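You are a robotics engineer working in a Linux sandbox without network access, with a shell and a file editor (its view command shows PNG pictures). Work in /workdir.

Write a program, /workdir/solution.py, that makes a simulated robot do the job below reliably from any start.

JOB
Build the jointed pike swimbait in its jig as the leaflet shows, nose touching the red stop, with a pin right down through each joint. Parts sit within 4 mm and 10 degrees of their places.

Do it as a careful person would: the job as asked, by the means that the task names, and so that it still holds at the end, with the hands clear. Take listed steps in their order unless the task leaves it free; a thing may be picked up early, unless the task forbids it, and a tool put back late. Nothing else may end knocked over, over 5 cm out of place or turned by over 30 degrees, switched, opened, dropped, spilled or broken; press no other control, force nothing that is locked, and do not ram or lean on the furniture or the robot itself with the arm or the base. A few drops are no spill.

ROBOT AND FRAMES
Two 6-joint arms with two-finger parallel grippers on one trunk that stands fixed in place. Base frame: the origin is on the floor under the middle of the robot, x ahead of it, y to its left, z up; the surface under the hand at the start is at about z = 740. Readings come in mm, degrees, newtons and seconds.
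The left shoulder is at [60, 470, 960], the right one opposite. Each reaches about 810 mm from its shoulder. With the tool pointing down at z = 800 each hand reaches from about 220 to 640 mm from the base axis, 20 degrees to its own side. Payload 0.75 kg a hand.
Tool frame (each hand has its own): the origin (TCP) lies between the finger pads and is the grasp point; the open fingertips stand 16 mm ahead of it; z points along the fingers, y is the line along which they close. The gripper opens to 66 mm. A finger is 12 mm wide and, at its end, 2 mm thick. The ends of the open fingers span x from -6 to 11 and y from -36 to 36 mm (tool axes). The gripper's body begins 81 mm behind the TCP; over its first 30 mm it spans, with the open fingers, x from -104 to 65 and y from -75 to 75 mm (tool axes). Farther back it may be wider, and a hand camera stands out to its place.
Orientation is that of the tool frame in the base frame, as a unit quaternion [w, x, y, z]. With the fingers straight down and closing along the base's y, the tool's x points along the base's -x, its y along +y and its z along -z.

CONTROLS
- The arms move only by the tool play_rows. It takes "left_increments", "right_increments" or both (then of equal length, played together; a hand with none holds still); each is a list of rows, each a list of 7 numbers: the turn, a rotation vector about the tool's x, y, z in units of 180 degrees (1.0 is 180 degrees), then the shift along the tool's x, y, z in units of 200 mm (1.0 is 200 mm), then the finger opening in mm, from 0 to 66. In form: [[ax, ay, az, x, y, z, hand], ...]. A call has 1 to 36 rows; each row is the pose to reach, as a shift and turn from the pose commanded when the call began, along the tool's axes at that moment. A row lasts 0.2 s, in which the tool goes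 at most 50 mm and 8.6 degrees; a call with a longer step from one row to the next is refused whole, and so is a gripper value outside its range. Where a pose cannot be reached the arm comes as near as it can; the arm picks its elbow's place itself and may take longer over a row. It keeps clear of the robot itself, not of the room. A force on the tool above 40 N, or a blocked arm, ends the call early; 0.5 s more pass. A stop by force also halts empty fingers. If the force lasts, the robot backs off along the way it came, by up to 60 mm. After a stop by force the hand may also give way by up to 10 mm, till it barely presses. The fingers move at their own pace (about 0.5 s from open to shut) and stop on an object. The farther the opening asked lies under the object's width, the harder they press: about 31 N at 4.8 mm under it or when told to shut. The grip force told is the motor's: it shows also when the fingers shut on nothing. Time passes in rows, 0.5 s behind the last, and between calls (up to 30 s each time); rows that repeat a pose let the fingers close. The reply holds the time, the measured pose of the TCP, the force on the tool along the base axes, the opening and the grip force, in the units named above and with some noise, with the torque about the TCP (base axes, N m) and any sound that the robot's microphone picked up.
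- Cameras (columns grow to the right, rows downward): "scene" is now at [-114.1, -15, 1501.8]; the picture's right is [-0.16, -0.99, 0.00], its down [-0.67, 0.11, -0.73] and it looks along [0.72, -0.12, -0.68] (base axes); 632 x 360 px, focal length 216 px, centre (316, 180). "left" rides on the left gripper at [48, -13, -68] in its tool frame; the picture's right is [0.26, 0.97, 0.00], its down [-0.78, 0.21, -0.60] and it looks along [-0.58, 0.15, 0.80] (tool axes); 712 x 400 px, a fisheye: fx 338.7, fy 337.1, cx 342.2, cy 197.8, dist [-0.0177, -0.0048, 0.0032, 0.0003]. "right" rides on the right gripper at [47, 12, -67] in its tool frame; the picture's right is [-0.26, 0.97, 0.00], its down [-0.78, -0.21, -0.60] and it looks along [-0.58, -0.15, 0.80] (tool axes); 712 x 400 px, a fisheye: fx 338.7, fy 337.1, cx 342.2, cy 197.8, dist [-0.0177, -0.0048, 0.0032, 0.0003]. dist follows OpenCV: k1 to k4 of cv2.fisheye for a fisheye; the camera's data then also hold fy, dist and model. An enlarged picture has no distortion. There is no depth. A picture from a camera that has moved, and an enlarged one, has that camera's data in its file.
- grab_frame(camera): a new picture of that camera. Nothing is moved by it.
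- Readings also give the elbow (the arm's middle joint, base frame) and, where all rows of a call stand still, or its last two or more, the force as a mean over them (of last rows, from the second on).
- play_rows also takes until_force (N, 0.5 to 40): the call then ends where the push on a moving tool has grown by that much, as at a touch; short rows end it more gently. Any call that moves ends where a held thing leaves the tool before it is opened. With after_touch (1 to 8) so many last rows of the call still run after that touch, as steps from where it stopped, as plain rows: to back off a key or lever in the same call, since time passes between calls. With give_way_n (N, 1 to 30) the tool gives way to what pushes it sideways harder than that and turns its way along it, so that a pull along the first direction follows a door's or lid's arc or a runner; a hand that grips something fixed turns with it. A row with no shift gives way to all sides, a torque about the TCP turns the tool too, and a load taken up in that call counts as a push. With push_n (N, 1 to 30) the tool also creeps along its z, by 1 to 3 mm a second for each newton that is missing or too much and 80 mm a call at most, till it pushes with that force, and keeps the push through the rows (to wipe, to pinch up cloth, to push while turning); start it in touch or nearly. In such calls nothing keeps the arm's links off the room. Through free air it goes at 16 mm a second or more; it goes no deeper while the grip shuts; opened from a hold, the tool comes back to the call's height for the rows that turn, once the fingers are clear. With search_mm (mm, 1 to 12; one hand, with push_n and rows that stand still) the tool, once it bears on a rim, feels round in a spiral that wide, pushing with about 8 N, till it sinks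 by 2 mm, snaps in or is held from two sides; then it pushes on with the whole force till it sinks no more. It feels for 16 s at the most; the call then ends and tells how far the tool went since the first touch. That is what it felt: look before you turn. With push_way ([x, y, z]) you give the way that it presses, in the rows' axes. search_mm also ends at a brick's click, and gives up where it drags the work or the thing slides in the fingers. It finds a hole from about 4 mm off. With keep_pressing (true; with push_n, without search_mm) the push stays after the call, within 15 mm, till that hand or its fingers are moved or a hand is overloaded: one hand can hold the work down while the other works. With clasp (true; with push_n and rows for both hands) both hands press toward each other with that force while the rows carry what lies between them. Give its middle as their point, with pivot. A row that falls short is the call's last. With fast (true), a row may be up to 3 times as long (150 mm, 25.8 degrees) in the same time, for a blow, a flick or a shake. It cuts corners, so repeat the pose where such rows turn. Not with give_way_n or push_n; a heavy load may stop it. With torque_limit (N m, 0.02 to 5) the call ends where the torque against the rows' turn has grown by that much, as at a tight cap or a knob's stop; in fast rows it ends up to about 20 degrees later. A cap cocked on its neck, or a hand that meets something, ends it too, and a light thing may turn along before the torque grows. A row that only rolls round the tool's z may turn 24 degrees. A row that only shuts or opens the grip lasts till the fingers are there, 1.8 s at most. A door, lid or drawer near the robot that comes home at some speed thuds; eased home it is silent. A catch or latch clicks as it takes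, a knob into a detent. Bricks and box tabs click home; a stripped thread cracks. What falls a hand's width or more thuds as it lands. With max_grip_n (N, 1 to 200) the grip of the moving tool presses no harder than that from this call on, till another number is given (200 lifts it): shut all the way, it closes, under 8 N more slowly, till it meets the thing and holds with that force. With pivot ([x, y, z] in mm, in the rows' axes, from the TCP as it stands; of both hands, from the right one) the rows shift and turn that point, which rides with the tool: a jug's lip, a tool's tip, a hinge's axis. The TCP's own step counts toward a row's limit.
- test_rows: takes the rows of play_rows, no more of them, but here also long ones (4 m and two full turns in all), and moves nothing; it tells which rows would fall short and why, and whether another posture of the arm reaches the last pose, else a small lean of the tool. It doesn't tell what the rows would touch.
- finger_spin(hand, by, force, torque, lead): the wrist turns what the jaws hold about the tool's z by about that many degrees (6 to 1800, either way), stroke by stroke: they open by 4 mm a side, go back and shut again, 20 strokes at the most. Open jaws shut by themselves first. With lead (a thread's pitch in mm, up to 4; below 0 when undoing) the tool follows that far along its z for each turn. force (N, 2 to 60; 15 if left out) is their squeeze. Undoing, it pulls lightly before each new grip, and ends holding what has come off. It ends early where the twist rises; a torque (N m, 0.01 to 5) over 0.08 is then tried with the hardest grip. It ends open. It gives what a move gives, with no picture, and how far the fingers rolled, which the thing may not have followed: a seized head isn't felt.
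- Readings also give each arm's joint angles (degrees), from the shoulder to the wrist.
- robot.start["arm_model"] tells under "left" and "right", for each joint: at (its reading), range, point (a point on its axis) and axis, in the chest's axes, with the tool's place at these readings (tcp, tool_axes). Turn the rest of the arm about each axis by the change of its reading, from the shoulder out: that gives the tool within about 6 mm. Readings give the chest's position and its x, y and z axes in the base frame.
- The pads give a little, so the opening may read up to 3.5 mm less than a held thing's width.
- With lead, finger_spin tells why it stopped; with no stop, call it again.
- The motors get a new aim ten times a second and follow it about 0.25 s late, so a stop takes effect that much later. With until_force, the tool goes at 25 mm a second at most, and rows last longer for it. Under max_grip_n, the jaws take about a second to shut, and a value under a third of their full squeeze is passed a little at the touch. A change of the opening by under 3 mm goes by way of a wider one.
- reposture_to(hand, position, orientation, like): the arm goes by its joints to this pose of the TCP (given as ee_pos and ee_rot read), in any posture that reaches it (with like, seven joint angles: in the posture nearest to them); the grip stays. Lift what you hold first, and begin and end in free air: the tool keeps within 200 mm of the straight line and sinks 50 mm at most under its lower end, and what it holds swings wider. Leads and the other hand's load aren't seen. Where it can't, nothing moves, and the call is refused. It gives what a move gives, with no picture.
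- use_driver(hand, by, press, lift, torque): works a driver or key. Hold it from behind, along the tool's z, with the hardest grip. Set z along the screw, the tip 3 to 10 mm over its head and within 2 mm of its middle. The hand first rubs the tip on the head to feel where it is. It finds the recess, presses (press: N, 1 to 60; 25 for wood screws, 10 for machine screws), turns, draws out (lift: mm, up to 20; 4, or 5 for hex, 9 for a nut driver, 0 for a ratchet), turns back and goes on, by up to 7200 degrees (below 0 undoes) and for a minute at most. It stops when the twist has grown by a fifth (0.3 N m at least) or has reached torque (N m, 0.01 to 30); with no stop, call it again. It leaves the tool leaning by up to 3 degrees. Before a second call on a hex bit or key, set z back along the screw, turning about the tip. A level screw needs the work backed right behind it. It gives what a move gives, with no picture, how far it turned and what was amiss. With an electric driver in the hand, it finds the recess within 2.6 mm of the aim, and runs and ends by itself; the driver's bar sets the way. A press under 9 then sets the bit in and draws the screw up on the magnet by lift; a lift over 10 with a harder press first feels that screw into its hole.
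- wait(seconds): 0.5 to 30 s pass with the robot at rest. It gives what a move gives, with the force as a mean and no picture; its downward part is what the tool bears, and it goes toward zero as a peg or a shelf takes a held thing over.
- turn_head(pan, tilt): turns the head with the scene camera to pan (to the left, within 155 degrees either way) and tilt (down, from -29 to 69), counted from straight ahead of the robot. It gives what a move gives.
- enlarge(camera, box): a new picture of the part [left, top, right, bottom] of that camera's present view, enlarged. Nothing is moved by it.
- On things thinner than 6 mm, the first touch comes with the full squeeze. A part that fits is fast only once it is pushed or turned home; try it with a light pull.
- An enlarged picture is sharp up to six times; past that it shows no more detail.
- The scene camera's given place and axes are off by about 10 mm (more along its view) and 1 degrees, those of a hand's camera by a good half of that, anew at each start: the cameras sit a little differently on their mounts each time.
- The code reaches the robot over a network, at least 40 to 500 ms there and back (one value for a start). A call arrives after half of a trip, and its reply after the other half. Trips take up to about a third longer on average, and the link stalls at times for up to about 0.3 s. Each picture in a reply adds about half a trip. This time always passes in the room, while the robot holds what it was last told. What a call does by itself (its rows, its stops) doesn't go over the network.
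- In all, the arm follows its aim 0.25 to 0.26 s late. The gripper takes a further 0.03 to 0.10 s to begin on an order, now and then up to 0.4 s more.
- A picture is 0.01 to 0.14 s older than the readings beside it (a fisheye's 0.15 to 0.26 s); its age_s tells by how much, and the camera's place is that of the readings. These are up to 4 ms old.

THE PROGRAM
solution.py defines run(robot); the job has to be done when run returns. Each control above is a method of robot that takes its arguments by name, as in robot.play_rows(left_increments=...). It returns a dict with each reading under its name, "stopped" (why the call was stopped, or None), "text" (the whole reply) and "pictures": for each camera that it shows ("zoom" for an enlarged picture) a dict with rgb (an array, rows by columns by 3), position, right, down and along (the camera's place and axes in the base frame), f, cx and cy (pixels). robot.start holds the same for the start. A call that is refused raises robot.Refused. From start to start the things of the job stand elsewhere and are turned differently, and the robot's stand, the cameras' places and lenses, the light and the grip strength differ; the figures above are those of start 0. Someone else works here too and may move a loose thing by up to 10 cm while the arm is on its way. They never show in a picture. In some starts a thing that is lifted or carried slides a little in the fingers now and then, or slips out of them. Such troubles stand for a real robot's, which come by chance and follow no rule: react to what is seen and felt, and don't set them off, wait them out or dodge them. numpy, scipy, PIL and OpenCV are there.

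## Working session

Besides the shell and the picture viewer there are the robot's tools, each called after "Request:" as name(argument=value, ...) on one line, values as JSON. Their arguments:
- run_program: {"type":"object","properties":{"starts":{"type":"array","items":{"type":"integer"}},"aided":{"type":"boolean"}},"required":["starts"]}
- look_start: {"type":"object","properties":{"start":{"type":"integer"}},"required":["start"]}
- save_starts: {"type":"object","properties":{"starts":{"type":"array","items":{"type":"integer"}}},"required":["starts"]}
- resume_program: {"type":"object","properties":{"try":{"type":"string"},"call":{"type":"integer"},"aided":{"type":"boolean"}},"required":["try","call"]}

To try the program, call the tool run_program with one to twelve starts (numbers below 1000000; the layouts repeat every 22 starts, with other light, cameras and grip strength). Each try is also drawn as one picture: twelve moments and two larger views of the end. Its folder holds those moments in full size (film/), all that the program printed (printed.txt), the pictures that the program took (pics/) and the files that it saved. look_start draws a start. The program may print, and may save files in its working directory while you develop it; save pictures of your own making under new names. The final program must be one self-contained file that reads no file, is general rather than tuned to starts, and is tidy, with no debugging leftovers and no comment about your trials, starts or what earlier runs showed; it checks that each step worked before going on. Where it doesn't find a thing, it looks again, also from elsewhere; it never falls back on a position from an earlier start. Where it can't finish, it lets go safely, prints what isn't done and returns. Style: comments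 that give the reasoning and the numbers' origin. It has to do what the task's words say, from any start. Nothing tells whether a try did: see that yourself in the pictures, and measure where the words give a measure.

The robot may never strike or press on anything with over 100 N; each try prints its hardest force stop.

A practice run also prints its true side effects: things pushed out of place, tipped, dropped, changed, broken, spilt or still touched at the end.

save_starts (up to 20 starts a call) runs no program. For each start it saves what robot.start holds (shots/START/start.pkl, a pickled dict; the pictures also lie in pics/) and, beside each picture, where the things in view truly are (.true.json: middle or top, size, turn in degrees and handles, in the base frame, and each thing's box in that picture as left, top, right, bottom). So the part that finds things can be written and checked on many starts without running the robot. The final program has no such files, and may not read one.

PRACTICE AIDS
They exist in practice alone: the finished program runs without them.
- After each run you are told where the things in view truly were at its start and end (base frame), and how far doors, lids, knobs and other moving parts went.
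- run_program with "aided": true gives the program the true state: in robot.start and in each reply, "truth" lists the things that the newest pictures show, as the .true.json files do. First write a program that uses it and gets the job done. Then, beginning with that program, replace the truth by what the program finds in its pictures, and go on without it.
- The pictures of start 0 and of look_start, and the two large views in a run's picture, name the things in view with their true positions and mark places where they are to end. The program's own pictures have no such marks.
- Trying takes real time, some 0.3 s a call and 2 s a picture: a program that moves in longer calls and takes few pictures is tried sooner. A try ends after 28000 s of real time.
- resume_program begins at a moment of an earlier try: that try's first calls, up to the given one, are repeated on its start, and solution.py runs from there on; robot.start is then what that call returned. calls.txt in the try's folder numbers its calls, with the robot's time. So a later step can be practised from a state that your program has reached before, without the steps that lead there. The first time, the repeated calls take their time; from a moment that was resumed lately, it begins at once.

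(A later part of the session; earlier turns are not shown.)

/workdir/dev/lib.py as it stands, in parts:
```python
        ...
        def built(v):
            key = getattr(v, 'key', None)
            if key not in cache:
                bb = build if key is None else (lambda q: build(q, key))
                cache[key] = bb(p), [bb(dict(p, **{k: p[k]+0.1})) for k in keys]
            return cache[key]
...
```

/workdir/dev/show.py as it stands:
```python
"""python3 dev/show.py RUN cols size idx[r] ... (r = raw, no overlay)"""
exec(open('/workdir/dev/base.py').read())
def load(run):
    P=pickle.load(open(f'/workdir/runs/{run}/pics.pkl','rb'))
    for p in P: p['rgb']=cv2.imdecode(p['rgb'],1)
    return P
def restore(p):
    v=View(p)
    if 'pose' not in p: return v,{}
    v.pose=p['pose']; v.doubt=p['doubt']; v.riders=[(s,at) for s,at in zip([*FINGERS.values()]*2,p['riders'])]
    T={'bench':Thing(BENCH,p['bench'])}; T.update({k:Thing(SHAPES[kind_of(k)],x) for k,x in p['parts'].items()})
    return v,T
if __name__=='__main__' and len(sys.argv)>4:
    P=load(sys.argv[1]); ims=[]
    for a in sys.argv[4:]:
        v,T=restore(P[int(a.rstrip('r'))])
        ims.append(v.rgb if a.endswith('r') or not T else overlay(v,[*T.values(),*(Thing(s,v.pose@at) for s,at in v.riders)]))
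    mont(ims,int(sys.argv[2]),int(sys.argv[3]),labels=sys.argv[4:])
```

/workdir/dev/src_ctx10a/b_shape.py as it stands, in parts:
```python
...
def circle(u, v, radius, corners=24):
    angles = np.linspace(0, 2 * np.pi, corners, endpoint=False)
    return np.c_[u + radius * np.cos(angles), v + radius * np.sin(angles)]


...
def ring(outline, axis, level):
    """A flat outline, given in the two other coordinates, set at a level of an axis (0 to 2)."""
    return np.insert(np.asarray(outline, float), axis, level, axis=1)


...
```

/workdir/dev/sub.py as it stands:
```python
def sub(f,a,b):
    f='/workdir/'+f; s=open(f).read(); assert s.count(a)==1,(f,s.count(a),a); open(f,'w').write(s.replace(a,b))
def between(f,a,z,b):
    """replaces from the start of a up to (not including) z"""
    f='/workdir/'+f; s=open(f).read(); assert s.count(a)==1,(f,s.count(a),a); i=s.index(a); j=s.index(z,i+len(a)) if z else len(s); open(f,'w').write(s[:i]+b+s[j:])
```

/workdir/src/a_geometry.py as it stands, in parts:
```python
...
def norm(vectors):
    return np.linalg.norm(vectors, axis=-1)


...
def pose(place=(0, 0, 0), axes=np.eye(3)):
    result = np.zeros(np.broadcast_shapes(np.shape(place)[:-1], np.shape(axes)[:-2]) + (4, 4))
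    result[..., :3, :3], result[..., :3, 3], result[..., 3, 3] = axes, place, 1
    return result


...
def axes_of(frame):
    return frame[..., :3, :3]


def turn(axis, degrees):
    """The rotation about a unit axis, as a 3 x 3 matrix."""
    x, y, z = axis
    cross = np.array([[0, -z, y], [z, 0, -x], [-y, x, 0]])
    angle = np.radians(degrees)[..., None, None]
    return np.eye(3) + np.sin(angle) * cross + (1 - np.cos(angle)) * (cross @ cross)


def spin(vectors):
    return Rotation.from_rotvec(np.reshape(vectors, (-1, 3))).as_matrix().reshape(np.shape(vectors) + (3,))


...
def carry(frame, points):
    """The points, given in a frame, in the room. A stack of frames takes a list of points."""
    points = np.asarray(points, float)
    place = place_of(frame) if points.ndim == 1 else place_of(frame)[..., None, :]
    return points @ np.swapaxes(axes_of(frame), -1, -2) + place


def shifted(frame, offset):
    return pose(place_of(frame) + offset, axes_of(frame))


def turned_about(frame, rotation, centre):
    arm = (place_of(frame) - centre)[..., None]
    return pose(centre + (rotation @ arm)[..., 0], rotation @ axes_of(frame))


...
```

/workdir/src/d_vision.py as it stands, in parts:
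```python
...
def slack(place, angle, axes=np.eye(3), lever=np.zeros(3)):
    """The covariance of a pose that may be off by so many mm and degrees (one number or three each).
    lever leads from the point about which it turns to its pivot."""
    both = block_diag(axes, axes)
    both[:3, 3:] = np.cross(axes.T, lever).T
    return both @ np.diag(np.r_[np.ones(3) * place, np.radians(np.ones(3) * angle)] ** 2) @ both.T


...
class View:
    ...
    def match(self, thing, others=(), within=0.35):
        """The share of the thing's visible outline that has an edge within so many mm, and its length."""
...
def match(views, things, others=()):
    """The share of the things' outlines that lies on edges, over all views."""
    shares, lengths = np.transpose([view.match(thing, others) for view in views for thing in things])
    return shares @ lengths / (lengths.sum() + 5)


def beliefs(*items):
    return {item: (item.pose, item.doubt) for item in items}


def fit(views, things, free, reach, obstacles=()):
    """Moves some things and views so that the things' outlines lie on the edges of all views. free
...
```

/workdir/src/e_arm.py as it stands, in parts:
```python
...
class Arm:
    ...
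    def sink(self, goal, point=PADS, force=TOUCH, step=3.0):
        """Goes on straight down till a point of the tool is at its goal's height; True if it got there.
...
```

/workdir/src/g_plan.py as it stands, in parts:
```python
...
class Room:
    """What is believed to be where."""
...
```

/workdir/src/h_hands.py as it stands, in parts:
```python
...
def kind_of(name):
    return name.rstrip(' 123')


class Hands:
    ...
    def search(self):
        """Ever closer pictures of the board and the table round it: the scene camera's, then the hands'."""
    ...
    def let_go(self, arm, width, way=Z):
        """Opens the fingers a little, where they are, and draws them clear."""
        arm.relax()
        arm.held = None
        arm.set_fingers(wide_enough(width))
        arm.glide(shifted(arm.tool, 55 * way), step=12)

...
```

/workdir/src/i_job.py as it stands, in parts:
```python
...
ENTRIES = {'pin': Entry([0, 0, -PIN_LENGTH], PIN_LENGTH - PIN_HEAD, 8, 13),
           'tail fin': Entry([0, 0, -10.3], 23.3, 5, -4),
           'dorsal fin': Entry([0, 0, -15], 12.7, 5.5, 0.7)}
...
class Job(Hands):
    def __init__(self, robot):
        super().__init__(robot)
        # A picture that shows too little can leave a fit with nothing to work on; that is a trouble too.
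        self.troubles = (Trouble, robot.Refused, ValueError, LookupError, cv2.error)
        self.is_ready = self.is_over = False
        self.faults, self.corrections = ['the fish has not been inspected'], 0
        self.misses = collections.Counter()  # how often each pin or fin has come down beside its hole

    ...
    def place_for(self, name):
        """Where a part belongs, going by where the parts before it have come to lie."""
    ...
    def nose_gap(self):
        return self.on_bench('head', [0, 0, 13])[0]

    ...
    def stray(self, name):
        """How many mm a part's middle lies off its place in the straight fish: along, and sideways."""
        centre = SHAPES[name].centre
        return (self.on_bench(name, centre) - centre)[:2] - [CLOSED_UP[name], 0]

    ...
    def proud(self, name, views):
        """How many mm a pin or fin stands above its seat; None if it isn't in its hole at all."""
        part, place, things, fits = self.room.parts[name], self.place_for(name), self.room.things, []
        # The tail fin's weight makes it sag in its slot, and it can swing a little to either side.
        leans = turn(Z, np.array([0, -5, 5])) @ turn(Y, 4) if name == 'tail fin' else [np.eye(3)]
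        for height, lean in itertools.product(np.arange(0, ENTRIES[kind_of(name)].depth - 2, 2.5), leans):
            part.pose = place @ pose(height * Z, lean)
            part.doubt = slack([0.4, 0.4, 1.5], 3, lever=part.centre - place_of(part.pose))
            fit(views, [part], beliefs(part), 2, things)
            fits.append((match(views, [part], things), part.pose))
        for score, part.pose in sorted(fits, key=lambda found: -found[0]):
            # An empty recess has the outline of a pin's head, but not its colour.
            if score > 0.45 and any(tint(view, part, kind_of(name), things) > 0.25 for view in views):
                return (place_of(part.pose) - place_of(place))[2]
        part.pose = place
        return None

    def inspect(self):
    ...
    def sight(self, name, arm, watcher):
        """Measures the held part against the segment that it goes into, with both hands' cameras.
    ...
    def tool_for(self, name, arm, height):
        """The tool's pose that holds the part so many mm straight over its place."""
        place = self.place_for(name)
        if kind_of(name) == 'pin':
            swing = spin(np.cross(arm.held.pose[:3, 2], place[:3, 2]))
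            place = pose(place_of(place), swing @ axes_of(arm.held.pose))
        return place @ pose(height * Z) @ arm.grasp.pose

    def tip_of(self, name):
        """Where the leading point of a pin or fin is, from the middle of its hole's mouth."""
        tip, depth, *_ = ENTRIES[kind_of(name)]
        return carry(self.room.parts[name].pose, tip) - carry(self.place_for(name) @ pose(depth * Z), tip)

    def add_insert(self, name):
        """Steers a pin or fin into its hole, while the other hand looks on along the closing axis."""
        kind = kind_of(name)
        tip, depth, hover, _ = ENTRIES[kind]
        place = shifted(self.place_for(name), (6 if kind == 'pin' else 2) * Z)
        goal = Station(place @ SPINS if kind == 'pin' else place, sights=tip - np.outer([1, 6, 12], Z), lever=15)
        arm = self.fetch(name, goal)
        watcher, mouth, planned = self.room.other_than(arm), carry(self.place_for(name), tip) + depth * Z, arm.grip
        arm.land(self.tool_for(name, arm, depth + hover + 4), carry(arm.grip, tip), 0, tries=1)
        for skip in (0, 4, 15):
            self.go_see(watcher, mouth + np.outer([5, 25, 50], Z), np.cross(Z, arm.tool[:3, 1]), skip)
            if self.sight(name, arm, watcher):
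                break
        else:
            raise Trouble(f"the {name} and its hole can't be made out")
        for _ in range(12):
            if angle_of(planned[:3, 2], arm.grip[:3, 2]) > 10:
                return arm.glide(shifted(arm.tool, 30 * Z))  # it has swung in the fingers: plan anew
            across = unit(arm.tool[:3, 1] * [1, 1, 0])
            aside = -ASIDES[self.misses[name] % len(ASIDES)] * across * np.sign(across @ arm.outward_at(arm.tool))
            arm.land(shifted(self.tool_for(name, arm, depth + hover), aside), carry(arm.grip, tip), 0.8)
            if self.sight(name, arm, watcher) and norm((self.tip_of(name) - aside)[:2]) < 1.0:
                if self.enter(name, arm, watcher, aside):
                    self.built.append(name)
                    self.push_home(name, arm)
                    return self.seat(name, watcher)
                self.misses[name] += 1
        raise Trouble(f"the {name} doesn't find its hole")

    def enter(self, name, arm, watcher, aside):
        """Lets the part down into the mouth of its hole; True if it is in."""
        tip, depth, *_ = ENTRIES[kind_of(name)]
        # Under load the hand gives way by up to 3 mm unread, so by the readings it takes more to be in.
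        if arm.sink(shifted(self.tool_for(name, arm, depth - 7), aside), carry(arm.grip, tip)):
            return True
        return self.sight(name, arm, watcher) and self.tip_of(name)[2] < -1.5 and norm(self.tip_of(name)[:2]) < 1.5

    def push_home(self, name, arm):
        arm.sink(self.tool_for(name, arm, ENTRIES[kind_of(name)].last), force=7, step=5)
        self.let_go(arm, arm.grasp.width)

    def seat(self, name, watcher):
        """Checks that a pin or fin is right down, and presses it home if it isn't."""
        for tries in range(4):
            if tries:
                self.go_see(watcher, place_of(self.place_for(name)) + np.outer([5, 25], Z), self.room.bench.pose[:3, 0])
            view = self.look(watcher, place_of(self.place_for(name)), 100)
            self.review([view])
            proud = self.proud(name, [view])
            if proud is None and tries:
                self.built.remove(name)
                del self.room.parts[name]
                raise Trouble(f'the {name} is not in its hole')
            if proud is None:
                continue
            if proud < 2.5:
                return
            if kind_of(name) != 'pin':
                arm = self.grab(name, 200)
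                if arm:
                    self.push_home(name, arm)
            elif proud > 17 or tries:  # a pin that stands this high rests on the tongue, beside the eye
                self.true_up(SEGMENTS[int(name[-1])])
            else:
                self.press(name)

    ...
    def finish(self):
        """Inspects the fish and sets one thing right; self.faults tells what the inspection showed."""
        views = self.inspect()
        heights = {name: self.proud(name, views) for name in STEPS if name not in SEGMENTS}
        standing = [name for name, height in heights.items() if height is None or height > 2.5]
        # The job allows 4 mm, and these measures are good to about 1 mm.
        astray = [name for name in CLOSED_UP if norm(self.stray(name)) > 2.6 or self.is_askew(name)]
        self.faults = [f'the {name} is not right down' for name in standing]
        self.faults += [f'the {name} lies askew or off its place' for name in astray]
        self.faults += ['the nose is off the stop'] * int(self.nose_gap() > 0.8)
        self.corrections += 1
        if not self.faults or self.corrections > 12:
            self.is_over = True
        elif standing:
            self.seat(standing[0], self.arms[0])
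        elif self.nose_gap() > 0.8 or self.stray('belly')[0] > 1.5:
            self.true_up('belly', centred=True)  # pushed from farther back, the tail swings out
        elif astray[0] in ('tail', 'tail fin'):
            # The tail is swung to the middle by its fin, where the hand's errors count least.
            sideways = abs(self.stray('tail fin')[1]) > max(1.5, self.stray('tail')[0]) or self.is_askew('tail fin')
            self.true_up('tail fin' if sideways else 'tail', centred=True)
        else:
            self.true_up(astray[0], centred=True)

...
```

View /workdir/pics/m.png

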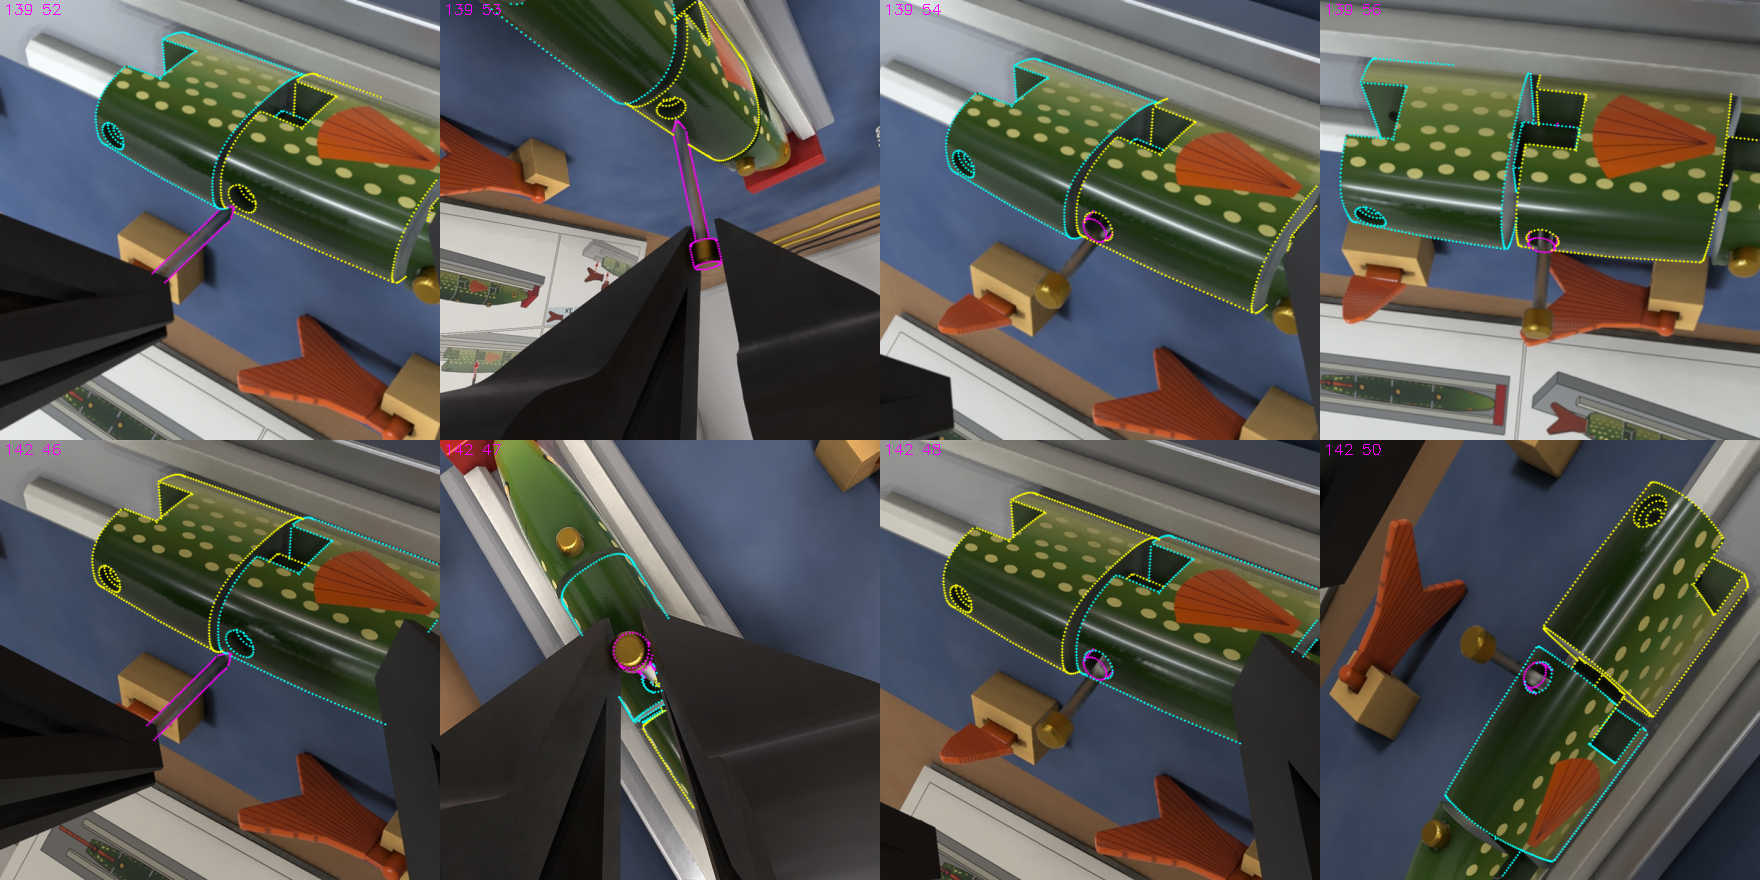

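```bash
cd /workdir && cat > dev/s6.py <<'E'
import glob,re,sys,numpy as np
np.set_printoptions(precision=1,suppress=True)
for f in sorted(glob.glob('runs/03[4-9]_start*/log.txt')+glob.glob('runs/04*_start*/log.txt')):
    L=[l for l in open(f).read().splitlines() if re.search(r'SIGHT| sink |PROUD|fingers| land ',l)]; out=[]
    for i,l in enumerate(L):
        m=re.search(r'PROUD (%s.*?) (\S+) \['%sys.argv[1],l)
        if m and 'fingers' in L[i-1] and ' sink ' in L[i-2]:
            g=lambda l:re.search(r'(True|False) (\d+) miss \[(.*?)\] F\[(.*?)\]',l)
            j=i-3; sight=None
            if 'SIGHT' in L[j]: sight=np.array(re.search(r'tip \[(.*?)\]',L[j]).group(1).split(),float); j-=1
            a,b=g(L[j]),g(L[i-2])
            if a and b: out.append('%s%s%s>%s%s p%s'%(a.group(1)[0],np.array(a.group(3).split(),float),'' if sight is None else ' s%s'%sight,b.group(1)[0],np.array(b.group(3).split(),float),m.group(2)))
    print(f[5:8],f[14:-8],' | '.join(out).replace('  ',' ').replace('[ ','['))
E
python3 dev/s6.py pin | cut -c1-200 | tail -24; python3 dev/s6.py dorsal| cut -c1-120; python3 dev/s6.py tail| cut -c1-120
```

```text
035 112 T[0.9 -1.1 -0.5]>T[1.2 -1. -0.6] p0.2 | T[1.9 -2.2 -1.8]>T[1.7 -1.7 -1.4] p0.2 | T[0.5 -1.3 -0.6]>T[0.9 -0.4 -0.9] p-0.0
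035 113 T[0.1 -0.3 0.4]>T[1.2 0.1 0.7] p0.3 | T[0.8 -0.7 -0.3]>T[1.4 -0.3 -0. ] p0.2 | T[0.4 0.4 -0.1]>T[0.4 0.2 0.9] p-0.2
035 114 T[-0.3 -1.9 0.8]>T[0.1 0.1 -0.1] p0.1 | T[0.4 -0.6 0.8]>T[2.2 -1.2 -2.1] p-0.3 | T[0.6 -0.1 -0.6]>T[1.3 -0.9 -0.6] p-0.2
035 115 T[0.8 -1.3 -0.4]>T[0.5 -0.2 0.2] p0.3 | T[0.5 -0.4 -0.7]>T[1.5 -1.1 -2.1] p-0.3 | T[1.8 -0.5 -0.5]>T[0.5 0.1 0.7] p-0.0
035 116 T[0.7 -0.9 -2. ]>T[1.6 -1.1 -2.6] p-0.1 | T[1.1 0. -0.7]>T[1.5 -0.5 0.5] p-0.0 | T[1. 0.5 1.1]>T[1.2 -1.2 -2.3] p0.2
035 118 T[0.3 -1.4 -1.2]>T[0.7 -1.6 -1.1] p-0.0 | T[0.1 -0.7 1.1]>F[-1.6 -0.2 9.9] p25.0 | T[0.7 -2.1 0.4]>T[0.4 -0.7 -0.3] p-0.3
035 119 T[0.6 -1. -2. ]>T[1.3 -2. -2.8] p-0.3 | T[1.1 -1.2 -0.4]>F[-1.3 -0.5 9.4] p0.2 | T[0.5 -1.5 -0.1]>T[0.1 -0.2 0.3] p-0.1
035 120 T[0.2 -1.2 0.9]>T[-0.2 -0.5 0.6] p0.5 | T[1. -1.1 0. ]>T[0.3 -2.  0.1] p-0.2 | T[0.4 0.4 0.6]>T[0. -0.8 -0.3] p0.1
035 121 T[1.5 -0.7 -1. ]>T[1.5 -1. -1.3] p0.4 | T[0.2 -0.1 0.2]>T[1.1 -1.4 -1.3] p-0.1 | T[0.2 -0.3 0.8]>T[0.5 -1.6 -0.7] p0.0
035 122 T[0.3 -1.4 -0.8]>T[0.2 -1.7 -0.1] p-0.3 | T[-0.2 -1.3 0.9]>T[0.5 -0.3 -0.6] p-0.2 | T[-0.3 -0.5 0.8]>T[0.7 -1.8 -1.8] p-0.0
035 126 T[-0.2 -0.1 0.4]>T[1.4 0.1 0.9] p0.3 | T[0.9 0. -0.3]>T[0.9 -0.  1.1] p-0.1 | T[1. 0.4 1.1]>T[0.9 -0.4 -0.6] p-0.2
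035 128 T[0.6 -0.5 -1.2]>T[1.6 -0.4 -1. ] p-0.3 | T[0.2 -0.2 0.4]>T[1.1 -0.3 -0.3] p-0.1 | T[-0.5 -0.1 0.5]>T[1.3 -1.2 -0.6] p0.2
036 132 T[0.9 0.4 0.5]>T[1.8 0.3 -1.6] p0.2 | T[0.1 0.6 0.8]>T[2.2 -0.2 0.1] p0.0 | T[1.4 0.1 0.1]>T[0.7 0. -0.4] p0.2
036 133 T[0.4 -0.4 0.3]>T[1.1 -0.5 0.9] p0.1 | T[0.5 -1.2 -0.6]>T[2.2 -2.4 -0.3] p0.1 | T[1. -1.1 -0.6]>T[0.2 0.1 -0.2] p0.4
036 134 T[1.7 -1.4 -2.9]>T[0.6 -0.7 -0.9] p0.3 | T[0.1 -0.2 -0.2]>T[1. -0.7 0.4] p-0.0 | T[-0.1 0.6 0.7]>T[0.1 -0.8 -0.7] p-0.3
036 135 T[0.5 -0.4 -1.3]>T[1.6 -1.6 -1. ] p-0.1 | T[0.6 -0.8 -2.1]>T[0.7 0.1 0.8] p-0.5 | T[0.4 -0.3 0.4]>T[1.1 -0.  0.8] p0.1
036 136 T[-0.3 0.  0.7]>T[-0.4 -1.5 -0.2] p0.1 | T[-0.3 -0.2 0.8]>T[1.9 -0.9 -1.8] p-0.0 | T[0.9 -1.9 -4.2]>T[1.7 -1.4 0.3] p0.0
036 137 T[0.5 1.5 0.2]>T[1.2 -0.  0.5] p0.4 | T[0.9 -1.5 -0.9]>T[1.9 -0.5 -1.5] p0.1 | T[0.6 0.9 0.7]>T[0.9 0.2 0.6] p-0.0
036 138 T[0.2 -0.5 0.6]>T[1.8 -1.3 -1.4] p0.3 | T[0.8 -0.5 -0.5]>T[0.6 0.1 0.2] p-0.2 | T[0.5 -1.  1.1]>T[0.2 -0.4 0.2] p-0.3
036 139 T[0.7 -1. -0.4]>T[0.8 -1.7 -0.2] p-0.1 | T[0.6 -2.5 1.2]>F[-2.8 2.1 9.7] pNone | T[1.5 -1.3 -2. ]>T[-0.2 -0.9 -0.2] p-0.2
036 140 T[0.6 0. 0.1]>T[0.7 -0.7 -0.4] p0.1 | T[1.5 -1.6 0.3]>T[-0.2 0.2 0.5] p-0.1 | T[0.5 -0.8 -0.1]>T[-0.2 -0.4 0.8] p-0.5
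036 141 T[-0.1 -0.3 -0.4]>T[1.4 -1.5 -2.7] p0.2 | T[-0.2 -2.3 -1.7]>T[0.2 -0.2 0.8] p0.0 | T[0.5 -2. -2.1]>T[0.7 -0.8 -1.7] p0.1
036 142 T[-0.9 0.  1. ]>T[0.2 -0.2 -0. ] p-0.1 | T[0.3 -2.6 -0.6]>F[-2.2 2.5 9.1] pNone | T[-0.5 -0.8 0.7]>T[0.7 1.5 0.5] p-0.2
036 143 T[1.6 -1.1 -0.4]>T[-0.4 -0.7 0.6] p0.2 | T[-0.1 -1.2 -1. ]>T[0.8 -2.9 -1.5] p-0.2 | T[0.7 -1.9 -2.1]>T[0.4 -0.9 0.3] p0.1
034 102 T[-0.1 -1.9 -1.7]>T[-0.6 -1.9 0.3] p0.6
034 103 T[-0.5 -0.2 1.2]>T[-0.7 0.7 0.6] p0.3
034 104 
034 105 T[0.1 -0.1 0.7]>T[-0.3 0.1 0.6] p1.1
034 106 T[0.2 -0.7 -1.7]>T[0.3 -0.3 1. ] p0.9
034 107 T[-0.9 0.3 -0.1]>T[0. 0. 0.7] p-0.0
034 111 
034 92 T[-0.1 0.2 0.2]>T[-0.1 0.2 0.3] p1.0
034 94 T[0.8 0.2 -0.3]>T[0.1 -0.2 -0.7] p0.5
034 95 T[0.3 -0.9 -0.3]>T[0.4 -1.3 0.5] p0.5
034 96 T[0.6 0.1 0. ]>T[0. -0.6 -0.1] p-0.0
034 98 T[-1. -1.2 -0.5]>T[-0.4 -0.9 -0.3] p-0.0
035 112 T[0.2 -0.7 0.6]>T[0.3 0.1 0. ] p0.0
035 113 T[1.5 -0.4 0.5]>T[0.9 -1.2 -0.1] p0.6
035 114 T[-0.8 -1.2 -0. ]>T[-0.7 -1.3 0. ] p1.3
035 115 T[1.5 -1.4 -0.5]>T[1.1 -0.7 0.4] p0.4
035 116 T[0.5 -2.3 -2.6]>T[0.2 -1.7 0.9] p0.4
035 118 T[-0.2 -1.9 -1.1]>T[-0.7 -0.1 1.2] p0.3
035 119 T[-0.2 -1.6 0.3]>T[-0.1 -0.2 0.7] p0.0
035 120 T[0.3 -1.7 -1.5]>T[0.1 -1.6 0.4] p0.3
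035 121 T[-0. -0.1 0.7]>T[0.3 -0.6 0.8] p-0.1
035 122 T[-0.3 -1.5 -0.7]>T[-0.5 -1.  0.7] p0.8
035 126 T[0.3 0.1 0.3]>T[0.1 -0.1 0.6] p-0.0
035 128 T[-0.2 -0.9 0.1]>T[-0.1 -0.5 1. ] p0.8
036 132 T[1.6 -1.5 -1.7]>T[1.1 -0.3 0.6] p0.2
036 133 T[0.8 -2.5 0.1]>T[0.4 -2.5 0.9] p0.2
036 134 T[-0.1 -0.8 -0.2]>T[-0.3 -0.8 0.4] p0.1
036 135 T[0.5 -0.6 -1.5]>T[0.3 -0.8 -0.1] p0.4
036 136 T[-0.7 0.3 -0.8]>T[-0.9 0.3 1.1] p1.0
036 137 T[0.1 0.2 0. ]>F[-1.3 0.5 1.7] p0.0
036 138 T[0.3 -0.1 -0.1]>T[0.9 -1.1 0.1] p0.6
036 139 F[-0.5 0.1 5.9] s[0.3 -0.6 -2. ]>F[-0.9 1.7 10.1] pNone
036 140 T[0. -0.4 0.9]>F[-1.  0.1 1.8] p1.2
036 141 T[0.2 -0.2 0.3]>T[-0.1 -0.8 0.8] p0.3
036 142 F[-1.1 0.8 5.8] s[-0.1 -1. -1.6]>F[-0.7 -0.7 10. ] pNone
036 143 T[-0.2 0.5 0.9]>T[0.5 -0.7 0.1] p0.3
034 102 F[0.1 2.4 3.1] s[0.8 0.8 -3.9]>F[1. 0.8 2.4] p0.3
034 103 T[0.6 0.1 0.3]>F[-0.6 1.1 2.2] p-0.1
034 104 
034 105 T[0.8 -0.5 -0.2]>F[-1.2 1.1 2.5] p-0.2
034 106 T[1.2 2. 0.3]>F[1.1 0.3 2.2] p-0.1
034 107 T[0.6 0.4 -0.4]>F[-0.7 0.8 2.1] p-0.6
034 111 
034 92 F[-0.  3.2 3. ] s[0.7 1.1 -3.9]>F[0.8 0.9 2.5] p0.7
034 94 T[0.6 0.2 -0. ]>F[-1.1 1.4 2.8] p-0.2
034 95 T[0.9 0.6 -2.8]>F[0.2 -0.6 2. ] p-0.3
034 96 F[-0.1 -0.1 4.5] s[0.9 -0.9 -2.7]>F[-0.4 3.9 1.4] p1.0
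034 98 F[0.6 0.7 2.6] s[1.  0.8 -4.3]>F[0. 1.6 2.1] p0.1
035 112 T[0.9 -0.1 -1.1]>F[-1.1 1.2 4. ] p-0.2
035 113 T[1.7 0.2 -2.6]>F[-0.6 1.  2.4] p-0.6
035 114 T[2.1 -0.8 -3.5]>F[-0.4 3.6 2.3] p0.6
035 115 T[1.3 -0.7 -3.9]>F[-1.2 2.8 1.8] p0.0
035 116 F[-0.5 1.5 2.7] s[0.4 1. -4.9]>F[-0.1 0.1 1.7] p-0.2
035 118 T[0.2 -1.2 -1.8]>F[-0.2 -0.2 2.3] p0.5
035 119 T[0.5 -0. -1.2]>F[-0.2 1.2 1.6] p-0.3
035 120 F[0. 1.4 4.2] s[0.7 0.3 -4. ]>F[0.7 -0.4 1.6] p-0.2
035 121 F[0. 1.2 2.6] s[0.4 0.4 -4.2]>F[0.3 -0.3 1.9] p-0.1
035 122 T[1.8 -1.6 -4.7]>F[-0.8 3.8 1.2] p0.0
035 126 F[0.9 -0.7 2.6] s[0.9 0.6 -4.4]>F[-0.7 1.6 2.4] p-0.3
035 128 F[-0.2 1.1 3.5] s[0.5 -0.2 -4.4]>F[0.7 1.3 1.5] p-0.3
036 132 F[0.2 0.5 2.8] s[0.7 0.8 -4.1]>F[-0.1 1.6 2.3] p-0.6
036 133 T[0.5 0.7 -0.4]>F[-0.1 1.  2.4] p0.2
036 134 T[0.6 0.4 -1. ]>F[0. -0.4 2.6] p-0.0
036 135 T[0.3 0.9 -0.2]>F[-0.1 0.7 2.1] p1.2
036 136 F[-1.1 3.5 3.3] s[0.8 0.3 -3.4]>F[1.2 -0.1 1.9] p0.0
036 137 F[0.5 0.6 3.2] s[0.9 0.8 -3.9]>F[1.5 1.3 22.6] p7.2
036 138 T[1.2 0.8 0.5]>F[0.4 0.3 2.1] p0.1
036 139 F[-0.1 0.3 3.2] s[0.5 0.3 -4.3]>F[0.3 1.5 1.5] p0.2
036 140 F[0.7 0.9 2.8] s[0.7 0.6 -4.5]>F[0.8 0.4 2.6] p0.3
036 141 T[1.4 -1.3 -1.4]>F[-1.6 2.4 2.9] p-0.2
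036 142 T[0.8 0.1 0.7]>F[-0.1 1.1 2.4] p-0.1
036 143 F[0.5 1.5 2.5] s[0.4 0.4 -4.9]>F[0.4 -0.7 0.9] p-0.3
```

```bash
cd /workdir && cat > /tmp/e5.py <<'E'
exec(open('/workdir/dev/sub.py').read())
def S(f,a,b): sub('src/'+f+'.py',a,b)
between('src/i_job.py', "        part, place, things, fits = self.room.parts[name], self.place_for(name), self.room.things, []\n", "            fit(views, [part], beliefs(part), 2, things)",
"""        part, place, things, fits = self.room.parts[name], self.place_for(name), self.room.things, []
        tip, depth, *_ = ENTRIES[kind_of(name)]
        for height in np.arange(0, depth - 2, 2.5):
            # The tail fin's weight makes it sag in its slot, and it can swing a little to either side.
            # A pin that is only in the fork's upper half can lean any way.
            leans = [np.eye(3)]
            if name == 'tail fin':
                leans = turn(Z, np.array([0, -5, 5])) @ turn(Y, 4)
            elif kind_of(name) == 'pin' and height > 14:
                leans += list(spin(ring(circle(0, 0, np.radians(5), 6), 2, 0)))
            pivot = carry(place, np.add(tip, (height + depth) / 2 * Z))  # halfway down what is in the hole
            for lean in leans:
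                part.pose = turned_about(place @ pose(height * Z), axes_of(place) @ lean @ axes_of(place).T, pivot)
                part.doubt = slack([0.4, 0.4, 1.5], 3, lever=part.centre - pivot)
""")
S('i_job', """            fit(views, [part], beliefs(part), 2, things)
            fits.append((match(views, [part], things), part.pose))
""", """                fit(views, [part], beliefs(part), 2, things)
                fits.append((match(views, [part], things), part.pose))
""")
between('src/i_job.py', "                if self.enter(name, arm, watcher, aside):", "                    return self.seat(name, watcher)",
"""                if self.enter(name, arm, watcher, aside):
                    self.built.append(name)
                    self.let_go(arm, arm.grasp.width)
""")
between('src/i_job.py', "    def enter(self, name, arm, watcher, aside):", "    def seat(self",
'''    def enter(self, name, arm, watcher, aside):
        """Lets the part down into its hole; True if it is in so far that it stays there when let go."""
        tip, depth, *_ = ENTRIES[kind_of(name)]
        # Under load the hand gives way by up to 3 mm unread, so by the readings it takes more to be in.
        if not arm.sink(shifted(self.tool_for(name, arm, depth - 7), aside), carry(arm.grip, tip)):
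            # The back slopes, so a slot's rear rim lies 2 mm under the middle of its mouth.
            if not self.sight(name, arm, watcher) or self.tip_of(name)[2] > -2.5 or norm(self.tip_of(name)[:2]) > 1.5:
                return False
        self.push_home(name, arm)
        return self.tip_of(name)[2] < -8

    def push_home(self, name, arm):
        arm.sink(self.tool_for(name, arm, ENTRIES[kind_of(name)].last), force=7, step=5)

''')
S('i_job', """                if arm:
                    self.push_home(name, arm)
""", """                if arm:
                    self.push_home(name, arm)
                    self.let_go(arm, arm.grasp.width)
""")
E
python3 /tmp/e5.py; cat dev/base.py | head -40; cat > dev/t14.py <<'E'
"""re-runs Job.proud on the pictures of logged PROUD lines"""
exec(open('/workdir/dev/show.py').read().split("if __name__")[0])
import re,types
for run in sys.argv[1:]:
    P=load(run); out=[]
    for l in open(f'/workdir/runs/{run}/log.txt'):
        m=re.search(r'PROUD (pin \d|\w+ fin) (\S+) \[(\d+)\]',l)
        if not m: continue
        name=m.group(1); v,T=restore(P[int(m.group(3))])
        J=Job.__new__(Job); J.room=Room(T.pop('bench'),[]); J.room.parts=T
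        r=J.proud(name,[v]); out.append('%s[%s] %s>%s(%.2f)'%(name[:1]+name[-1],m.group(3),m.group(2),r if r is None else round(r,1),match([v],[T[name]],J.room.things)))
    print(run,' '.join(out),flush=True)
E
for r in 036_start139 036_start142 036_start137 035_start118 036_start132 036_start133; do python3 dev/t14.py $r & done; wait
```

```text
import sys, pickle, json, time, os, glob
sys.path.insert(0, '/workdir/dev')
from load import pics, mont
for f in sorted(glob.glob('/workdir/src/[a-z]_*.py')):
    exec(compile(open(f).read(), f, 'exec'))
import plot
np.set_printoptions(precision=2, suppress=True, linewidth=200)
class FakeRobot:
    Refused = RuntimeError
    def __init__(self, s=0): self.start = pickle.load(open(f'/workdir/shots/{s}/start.pkl', 'rb'))
def overlay(view, things, obstacles=(), crop=None, scale=1, margin=25):
    pts = [view.pixels(view.outline(t, [*things, *obstacles])[0]) for t in things]
    im = view.rgb
    lo = np.zeros(2, int)
    if crop:
        a = np.vstack(pts if crop is True else pts[:crop])
        if len(a) > 3:
            c = (a.min(0)+a.max(0))/2; r = (a.max(0)-a.min(0)).max()/2+margin
            lo = (c-r).astype(int); n = int(2*r)
            im = cv2.warpAffine(im, np.c_[np.eye(2), -lo], (n, n)); scale = 712/n
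    im = cv2.resize(im, None, fx=scale, fy=scale, interpolation=cv2.INTER_CUBIC)
    for k, p in enumerate(pts):
        for u, v in (p-lo+0.5)*scale-0.5:
            cv2.circle(im, (int(u*8), int(v*8)), 10, [(255, 0, 255), (0, 255, 255), (255, 255, 0), (255, 0, 0), (0, 255, 0), (255,128,0)][k % 6], -1, cv2.LINE_AA, 3)
    return im
036_start132 p1[31] 0.2>-0.2(0.72) p2[51] 0.0>-0.1(0.69) p3[65] 0.2>-0.0(0.67) tn[81] -0.6>-0.6(0.71) dn[92] 0.2>1.2(0.79)
036_start133 p1[33] 0.1>-0.1(0.72) p2[47] 0.1>-0.0(0.69) p3[61] 0.4>-0.1(0.71) tn[75] 0.2>0.5(0.74) dn[90] 0.2>0.0(0.77)
036_start137 p1[32] 0.4>-0.0(0.77) p2[51] 0.1>-0.3(0.69) p3[65] -0.0>-0.2(0.73) tn[81] 7.2>7.4(0.74) tn[85] 0.1>1.6(0.76) dn[94] 0.0>0.0(0.79)
035_start118 p1[29] -0.0>-0.1(0.72) p2[43] 25.0>21.7(0.73) p2[48] -0.3>-0.4(0.65) p3[74] -0.3>-0.5(0.68) tn[90] 0.5>0.5(0.64) dn[105] 0.3>-0.1(0.73)
036_start142 p1[32] -0.1>-0.3(0.74) p2[48] None>21.2(0.79) p2[50] None>19.9(0.78) p2[52] 16.4>21.7(0.83) p2[55] 0.0>-0.1(0.71) p3[78] -0.2>-0.2(0.70) tn[106] -0.1>-0.2(0.76) dn[147] None>None(0.16) dn[149] None>None(0.15) dn[151] None>None(0.52) dn[153] None>None(0.13) dn[165] None>None(0.31) dn[167] None>None(0.14) dn[179] None>None(0.28) dn[181] None>None(0.15) dn[193] 10.5>None(0.26) dn[202] None>None(0.09) dn[204] None>None(0.13) dn[206] None>None(0.51) dn[208] None>None(0.13) dn[220] None>None(0.26) dn[222] None>None(0.14) dn[234] None>None(0.26) dn[236] None>None(0.13) dn[248] None>None(0.21) dn[250] None>None(0.14) dn[262] 10.6>None(0.24) dn[271] None>None(0.09) dn[273] None>None(0.19) dn[275] None>None(0.44) dn[277] None>None(0.13) dn[289] None>None(0.25) dn[291] None>None(0.14)
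036_start139 p1[37] -0.1>-0.3(0.69) p2[54] None>22.2(0.72) p2[56] None>22.3(0.77) p2[58] None>22.0(0.79) p2[60] None>19.6(0.78) p2[106] -0.0>-0.3(0.72) p3[120] -0.2>-0.2(0.65) tn[136] 0.2>0.2(0.67) dn[149] None>None(0.09) dn[151] None>None(0.10) dn[153] None>None(0.34) dn[155] None>None(0.10) dn[167] None>None(0.22) dn[169] None>None(0.09) dn[181] None>None(0.23) dn[183] None>None(0.09) dn[195] None>None(0.22) dn[197] None>None(0.09) dn[209] None>None(0.23) dn[211] None>None(0.09) dn[223] None>None(0.22) dn[225] None>None(0.09) dn[237] None>None(0.21) dn[239] None>None(0.09) dn[252] None>None(0.22) dn[254] None>None(0.10) dn[266] None>None(0.22) dn[268] None>None(0.11) dn[280] None>None(0.22) dn[282] None>None(0.10) dn[295] None>None(0.22) dn[297] None>None(0.10)
```

```bash
cd /workdir && grep "review\|TRUTH" runs/036_start137/log.txt | awk '$1>=437' | grep "review \[[0-9]*, \|TRUTH" | cut -c1-150 | awk 'NR<14 || NR>34'; for r in runs/03[56]_start*; do echo -n "${r:14} $(grep 'review \[[0-9]*, [0-9]*, ' $r/log.txt | sed 's/.*nose//' | tr -d '\n'); "; done
```

```text
 437  716.0 TRUTH head [38. -1. 21.] y0 t0; chest seg [94. -1. 22.] y0 t0; belly seg [141.  -1.  22.] y0 t0; tail segm [186.  -3.  21.] y0 t1; tail fi
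 445  723.2 review [96, 97, 99, 100] 0.72 [37.9 -2.2 22. ] [94.2 -1.9 23.2] [141.5  -1.4  23.3] [186.6  -2.   21.9] nose 1.1
 445  723.2 TRUTH head [38. -1. 21.] y0 t0; chest seg [94. -1. 22.] y0 t0; belly seg [141.  -1.  22.] y0 t0; tail segm [186.  -3.  21.] y0 t1; tail fi
 462  755.2 TRUTH head [38. -1. 21.] y0 t0; chest seg [94. -1. 22.] y0 t0; belly seg [141.  -3.  22.] y0 t0; tail segm [186.  -3.  21.] y1 t1; tail fi
 470  767.2 review [105, 106, 108, 109] 0.67 [37.8 -2.1 22. ] [94.  -2.  23.1] [141.4  -2.7  22.8] [186.6  -2.   21.7] nose 0.9
 470  767.2 TRUTH head [38. -1. 21.] y0 t0; chest seg [94. -1. 22.] y0 t0; belly seg [141.  -3.  22.] y0 t0; tail segm [186.  -3.  21.] y1 t1; tail fi
 487  800.3 TRUTH head [38. -1. 21.] y0 t0; chest seg [94. -1. 22.] y0 t0; belly seg [141.  -2.  22.] y0 t0; tail segm [186.  -3.  21.] y0 t1; tail fi
 495  812.2 review [114, 115, 117, 118] 0.67 [37.8 -2.1 22. ] [94.1 -2.2 23.2] [142.   -1.6  22.9] [186.9  -1.9  21.7] nose 1.0
 495  812.2 TRUTH head [38. -1. 21.] y0 t0; chest seg [94. -1. 22.] y0 t0; belly seg [141.  -2.  22.] y0 t0; tail segm [186.  -3.  21.] y0 t1; tail fi
 512  843.5 TRUTH head [38. -1. 21.] y0 t0; chest seg [93. -1. 22.] y0 t0; belly seg [141.  -3.  22.] y-1 t0; tail segm [186.  -3.  21.] y1 t1; tail f
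 520  855.4 review [123, 124, 126, 127] 0.63 [37.7 -2.1 22. ] [94.  -2.  23.2] [141.5  -2.5  22.8] [183.2  -2.3  21.8] nose 0.8
 520  855.4 TRUTH head [38. -1. 21.] y0 t0; chest seg [93. -1. 22.] y0 t0; belly seg [141.  -3.  22.] y-1 t0; tail segm [186.  -3.  21.] y1 t1; tail f
 541  890.9 TRUTH head [38. -1. 21.] y0 t0; chest seg [93. -2. 22.] y-1 t0; belly seg [141.  -2.  22.] y-1 t0; tail segm [186.  -3.  21.] y0 t1; tail 
 721 1214.3 review [195, 196, 198, 199] 0.67 [37.7 -2.  22. ] [93.9 -2.1 23.2] [141.9  -1.2  22.9] [187.2  -0.9  21.5] nose 0.8
 721 1214.3 TRUTH head [38. -1. 21.] y0 t0; chest seg [93. -1. 22.] y0 t0; belly seg [141.  -1.  22.] y-1 t0; tail segm [186.  -2.  21.] y4 t1; tail f
 738 1250.2 TRUTH head [38. -1. 21.] y0 t0; chest seg [93. -1. 22.] y0 t0; belly seg [141.  -2.  22.] y0 t0; tail segm [186.  -2.  21.] y4 t1; tail fi
 746 1262.9 review [204, 205, 207, 208] 0.67 [37.6 -1.9 21.9] [93.8 -2.  23.1] [141.8  -2.2  22.8] [187.4  -0.9  21.4] nose 0.7
 746 1262.9 TRUTH head [38. -1. 21.] y0 t0; chest seg [93. -1. 22.] y0 t0; belly seg [141.  -2.  22.] y0 t0; tail segm [186.  -2.  21.] y4 t1; tail fi
 749 1284.4 TRUTH head [38. -1. 21.] y0 t0; chest seg [93. -1. 22.] y0 t0; belly seg [141.  -2.  22.] y0 t0; tail segm [186.  -2.  21.] y4 t1; tail fi
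112  0.4 0.6 0.6; 113  0.4; 114  0.7 0.4; 115  0.6 0.2; 116  0.1 0.6 0.3; 118  0.5; 119  0.2 0.5; 120  0.3 0.5 0.4; 121  0.6 0.3; 122  0.5; 126  0.6 0.6; 128  0.2 0.4; 132  0.6 0.9 0.6; 133  0.3 0.4 0.3 0.5 0.9 0.6; 134  0.6; 135  0.2; 136  0.1 0.3 0.7; 137  1.1 0.9 1.0 0.8 0.8 0.8 0.8 0.8 0.8 0.9 1.0 0.8 0.7; 138  0.6; 139 ; 140  0.2 0.3; 141  -0.8; 142  0.5 0.4; 143  0.5 0.3; 
```

```bash
cd /workdir && cat > /tmp/e6.py <<'E'
exec(open('/workdir/dev/sub.py').read())
def S(f,a,b): sub('src/'+f+'.py',a,b)
S('i_job', """            elif proud > 17 or tries:  # a pin that stands this high rests on the tongue, beside the eye
""", """            elif (proud > 17) == (tries % 2 == 0):  # a pin that stands this high rests on the tongue, beside the eye
""")
S('i_job', '''        """Checks that a pin or fin is right down, and presses it home if it isn't."""''',
 '''        """Checks that a pin or fin is right down. If not, a fin is pushed home; a pin is pressed, and
        the joint is trued up, by turns."""''')
S('i_job', """        self.faults, self.corrections = ['the fish has not been inspected'], 0
""", """        self.faults, self.corrections, self.pushes = ['the fish has not been inspected'], 0, 0
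""")
S('i_job', """        self.faults = [f'the {name} is not right down' for name in standing]
""", """        # A nose that touches the stop measures as up to 0.8 mm off it, and through some lenses up to 1.2.
        is_off_stop = self.nose_gap() > 0.8 + 0.2 * min(self.pushes, 2)
        self.faults = [f'the {name} is not right down' for name in standing]
""")
S('i_job', "* int(self.nose_gap() > 0.8)", "* int(is_off_stop)")
S('i_job', """        elif self.nose_gap() > 0.8 or self.stray('belly')[0] > 1.5:
""", """        elif is_off_stop or self.stray('belly')[0] > 1.5:
            self.pushes += 1
""")
E
python3 /tmp/e6.py; ls runs/036_start142/state_* runs/036_start139/state_* | tr '\n' ' ' | sed 's/runs.036_start//g'; cat dev/t13.py | head -40
```

```text
139/state_0.pkl 139/state_144.pkl 139/state_204.pkl 139/state_21.pkl 139/state_248.pkl 139/state_382.pkl 139/state_385.pkl 139/state_416.pkl 139/state_458.pkl 139/state_48.pkl 139/state_523.pkl 139/state_579.pkl 139/state_602.pkl 139/state_621.pkl 139/state_640.pkl 139/state_659.pkl 139/state_678.pkl 139/state_697.pkl 139/state_717.pkl 139/state_736.pkl 139/state_755.pkl 139/state_775.pkl 139/state_796.pkl 139/state_87.pkl 142/state_0.pkl 142/state_142.pkl 142/state_177.pkl 142/state_22.pkl 142/state_221.pkl 142/state_242.pkl 142/state_267.pkl 142/state_361.pkl 142/state_47.pkl 142/state_477.pkl 142/state_644.pkl 142/state_665.pkl 142/state_684.pkl 142/state_703.pkl 142/state_724.pkl 142/state_737.pkl 142/state_759.pkl 142/state_779.pkl 142/state_799.pkl 142/state_819.pkl 142/state_835.pkl 142/state_848.pkl 142/state_870.pkl 142/state_891.pkl 142/state_95.pkl exec(open('/workdir/dev/show.py').read().split("if __name__")[0])
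for r in [r for p in sys.argv[1:] for r in sorted(glob.glob(f'/workdir/runs/{p}_*'))]:
    P=pickle.load(open(r+'/pics.pkl','rb')); out=[]; last=None
    for i,p in enumerate(P):
        if p['cam']!='scene' or p.get('tag')!='review': continue
        p['rgb']=cv2.imdecode(p['rgb'],1); v,T=restore(p); B=inverse(T['bench'].pose)
        S=[k for k in SEGMENTS if k in T and norm(place_of(B@T[k].pose)-[CLOSED_UP[k],0,0])<12]
        if S==last: continue
        last=S; good=[v.match(T[k],list(T.values()))[0] for k in S]; k=S[-1]; bad=[]
        for dx,roll in ((13,60),(13,-60),(0,30),(20,0),(5,90)):
            t=Thing(SHAPES[k],T[k].pose@pose([-dx,0,0])@turned_about(np.eye(4),turn(X,roll),[0,0,18]),slack([1.5,1.5,.2],[1.5,.3,1.5])); O=[x for n,x in T.items() if n!=k]
            fit([v],[t],beliefs(t),2.5,O); bad.append(v.match(t,O)[0])
        out.append('%d %s bad %s'%(i,np.array(good),np.array(bad)))
    if out: print(os.path.basename(r),*out,sep=' | ')
```

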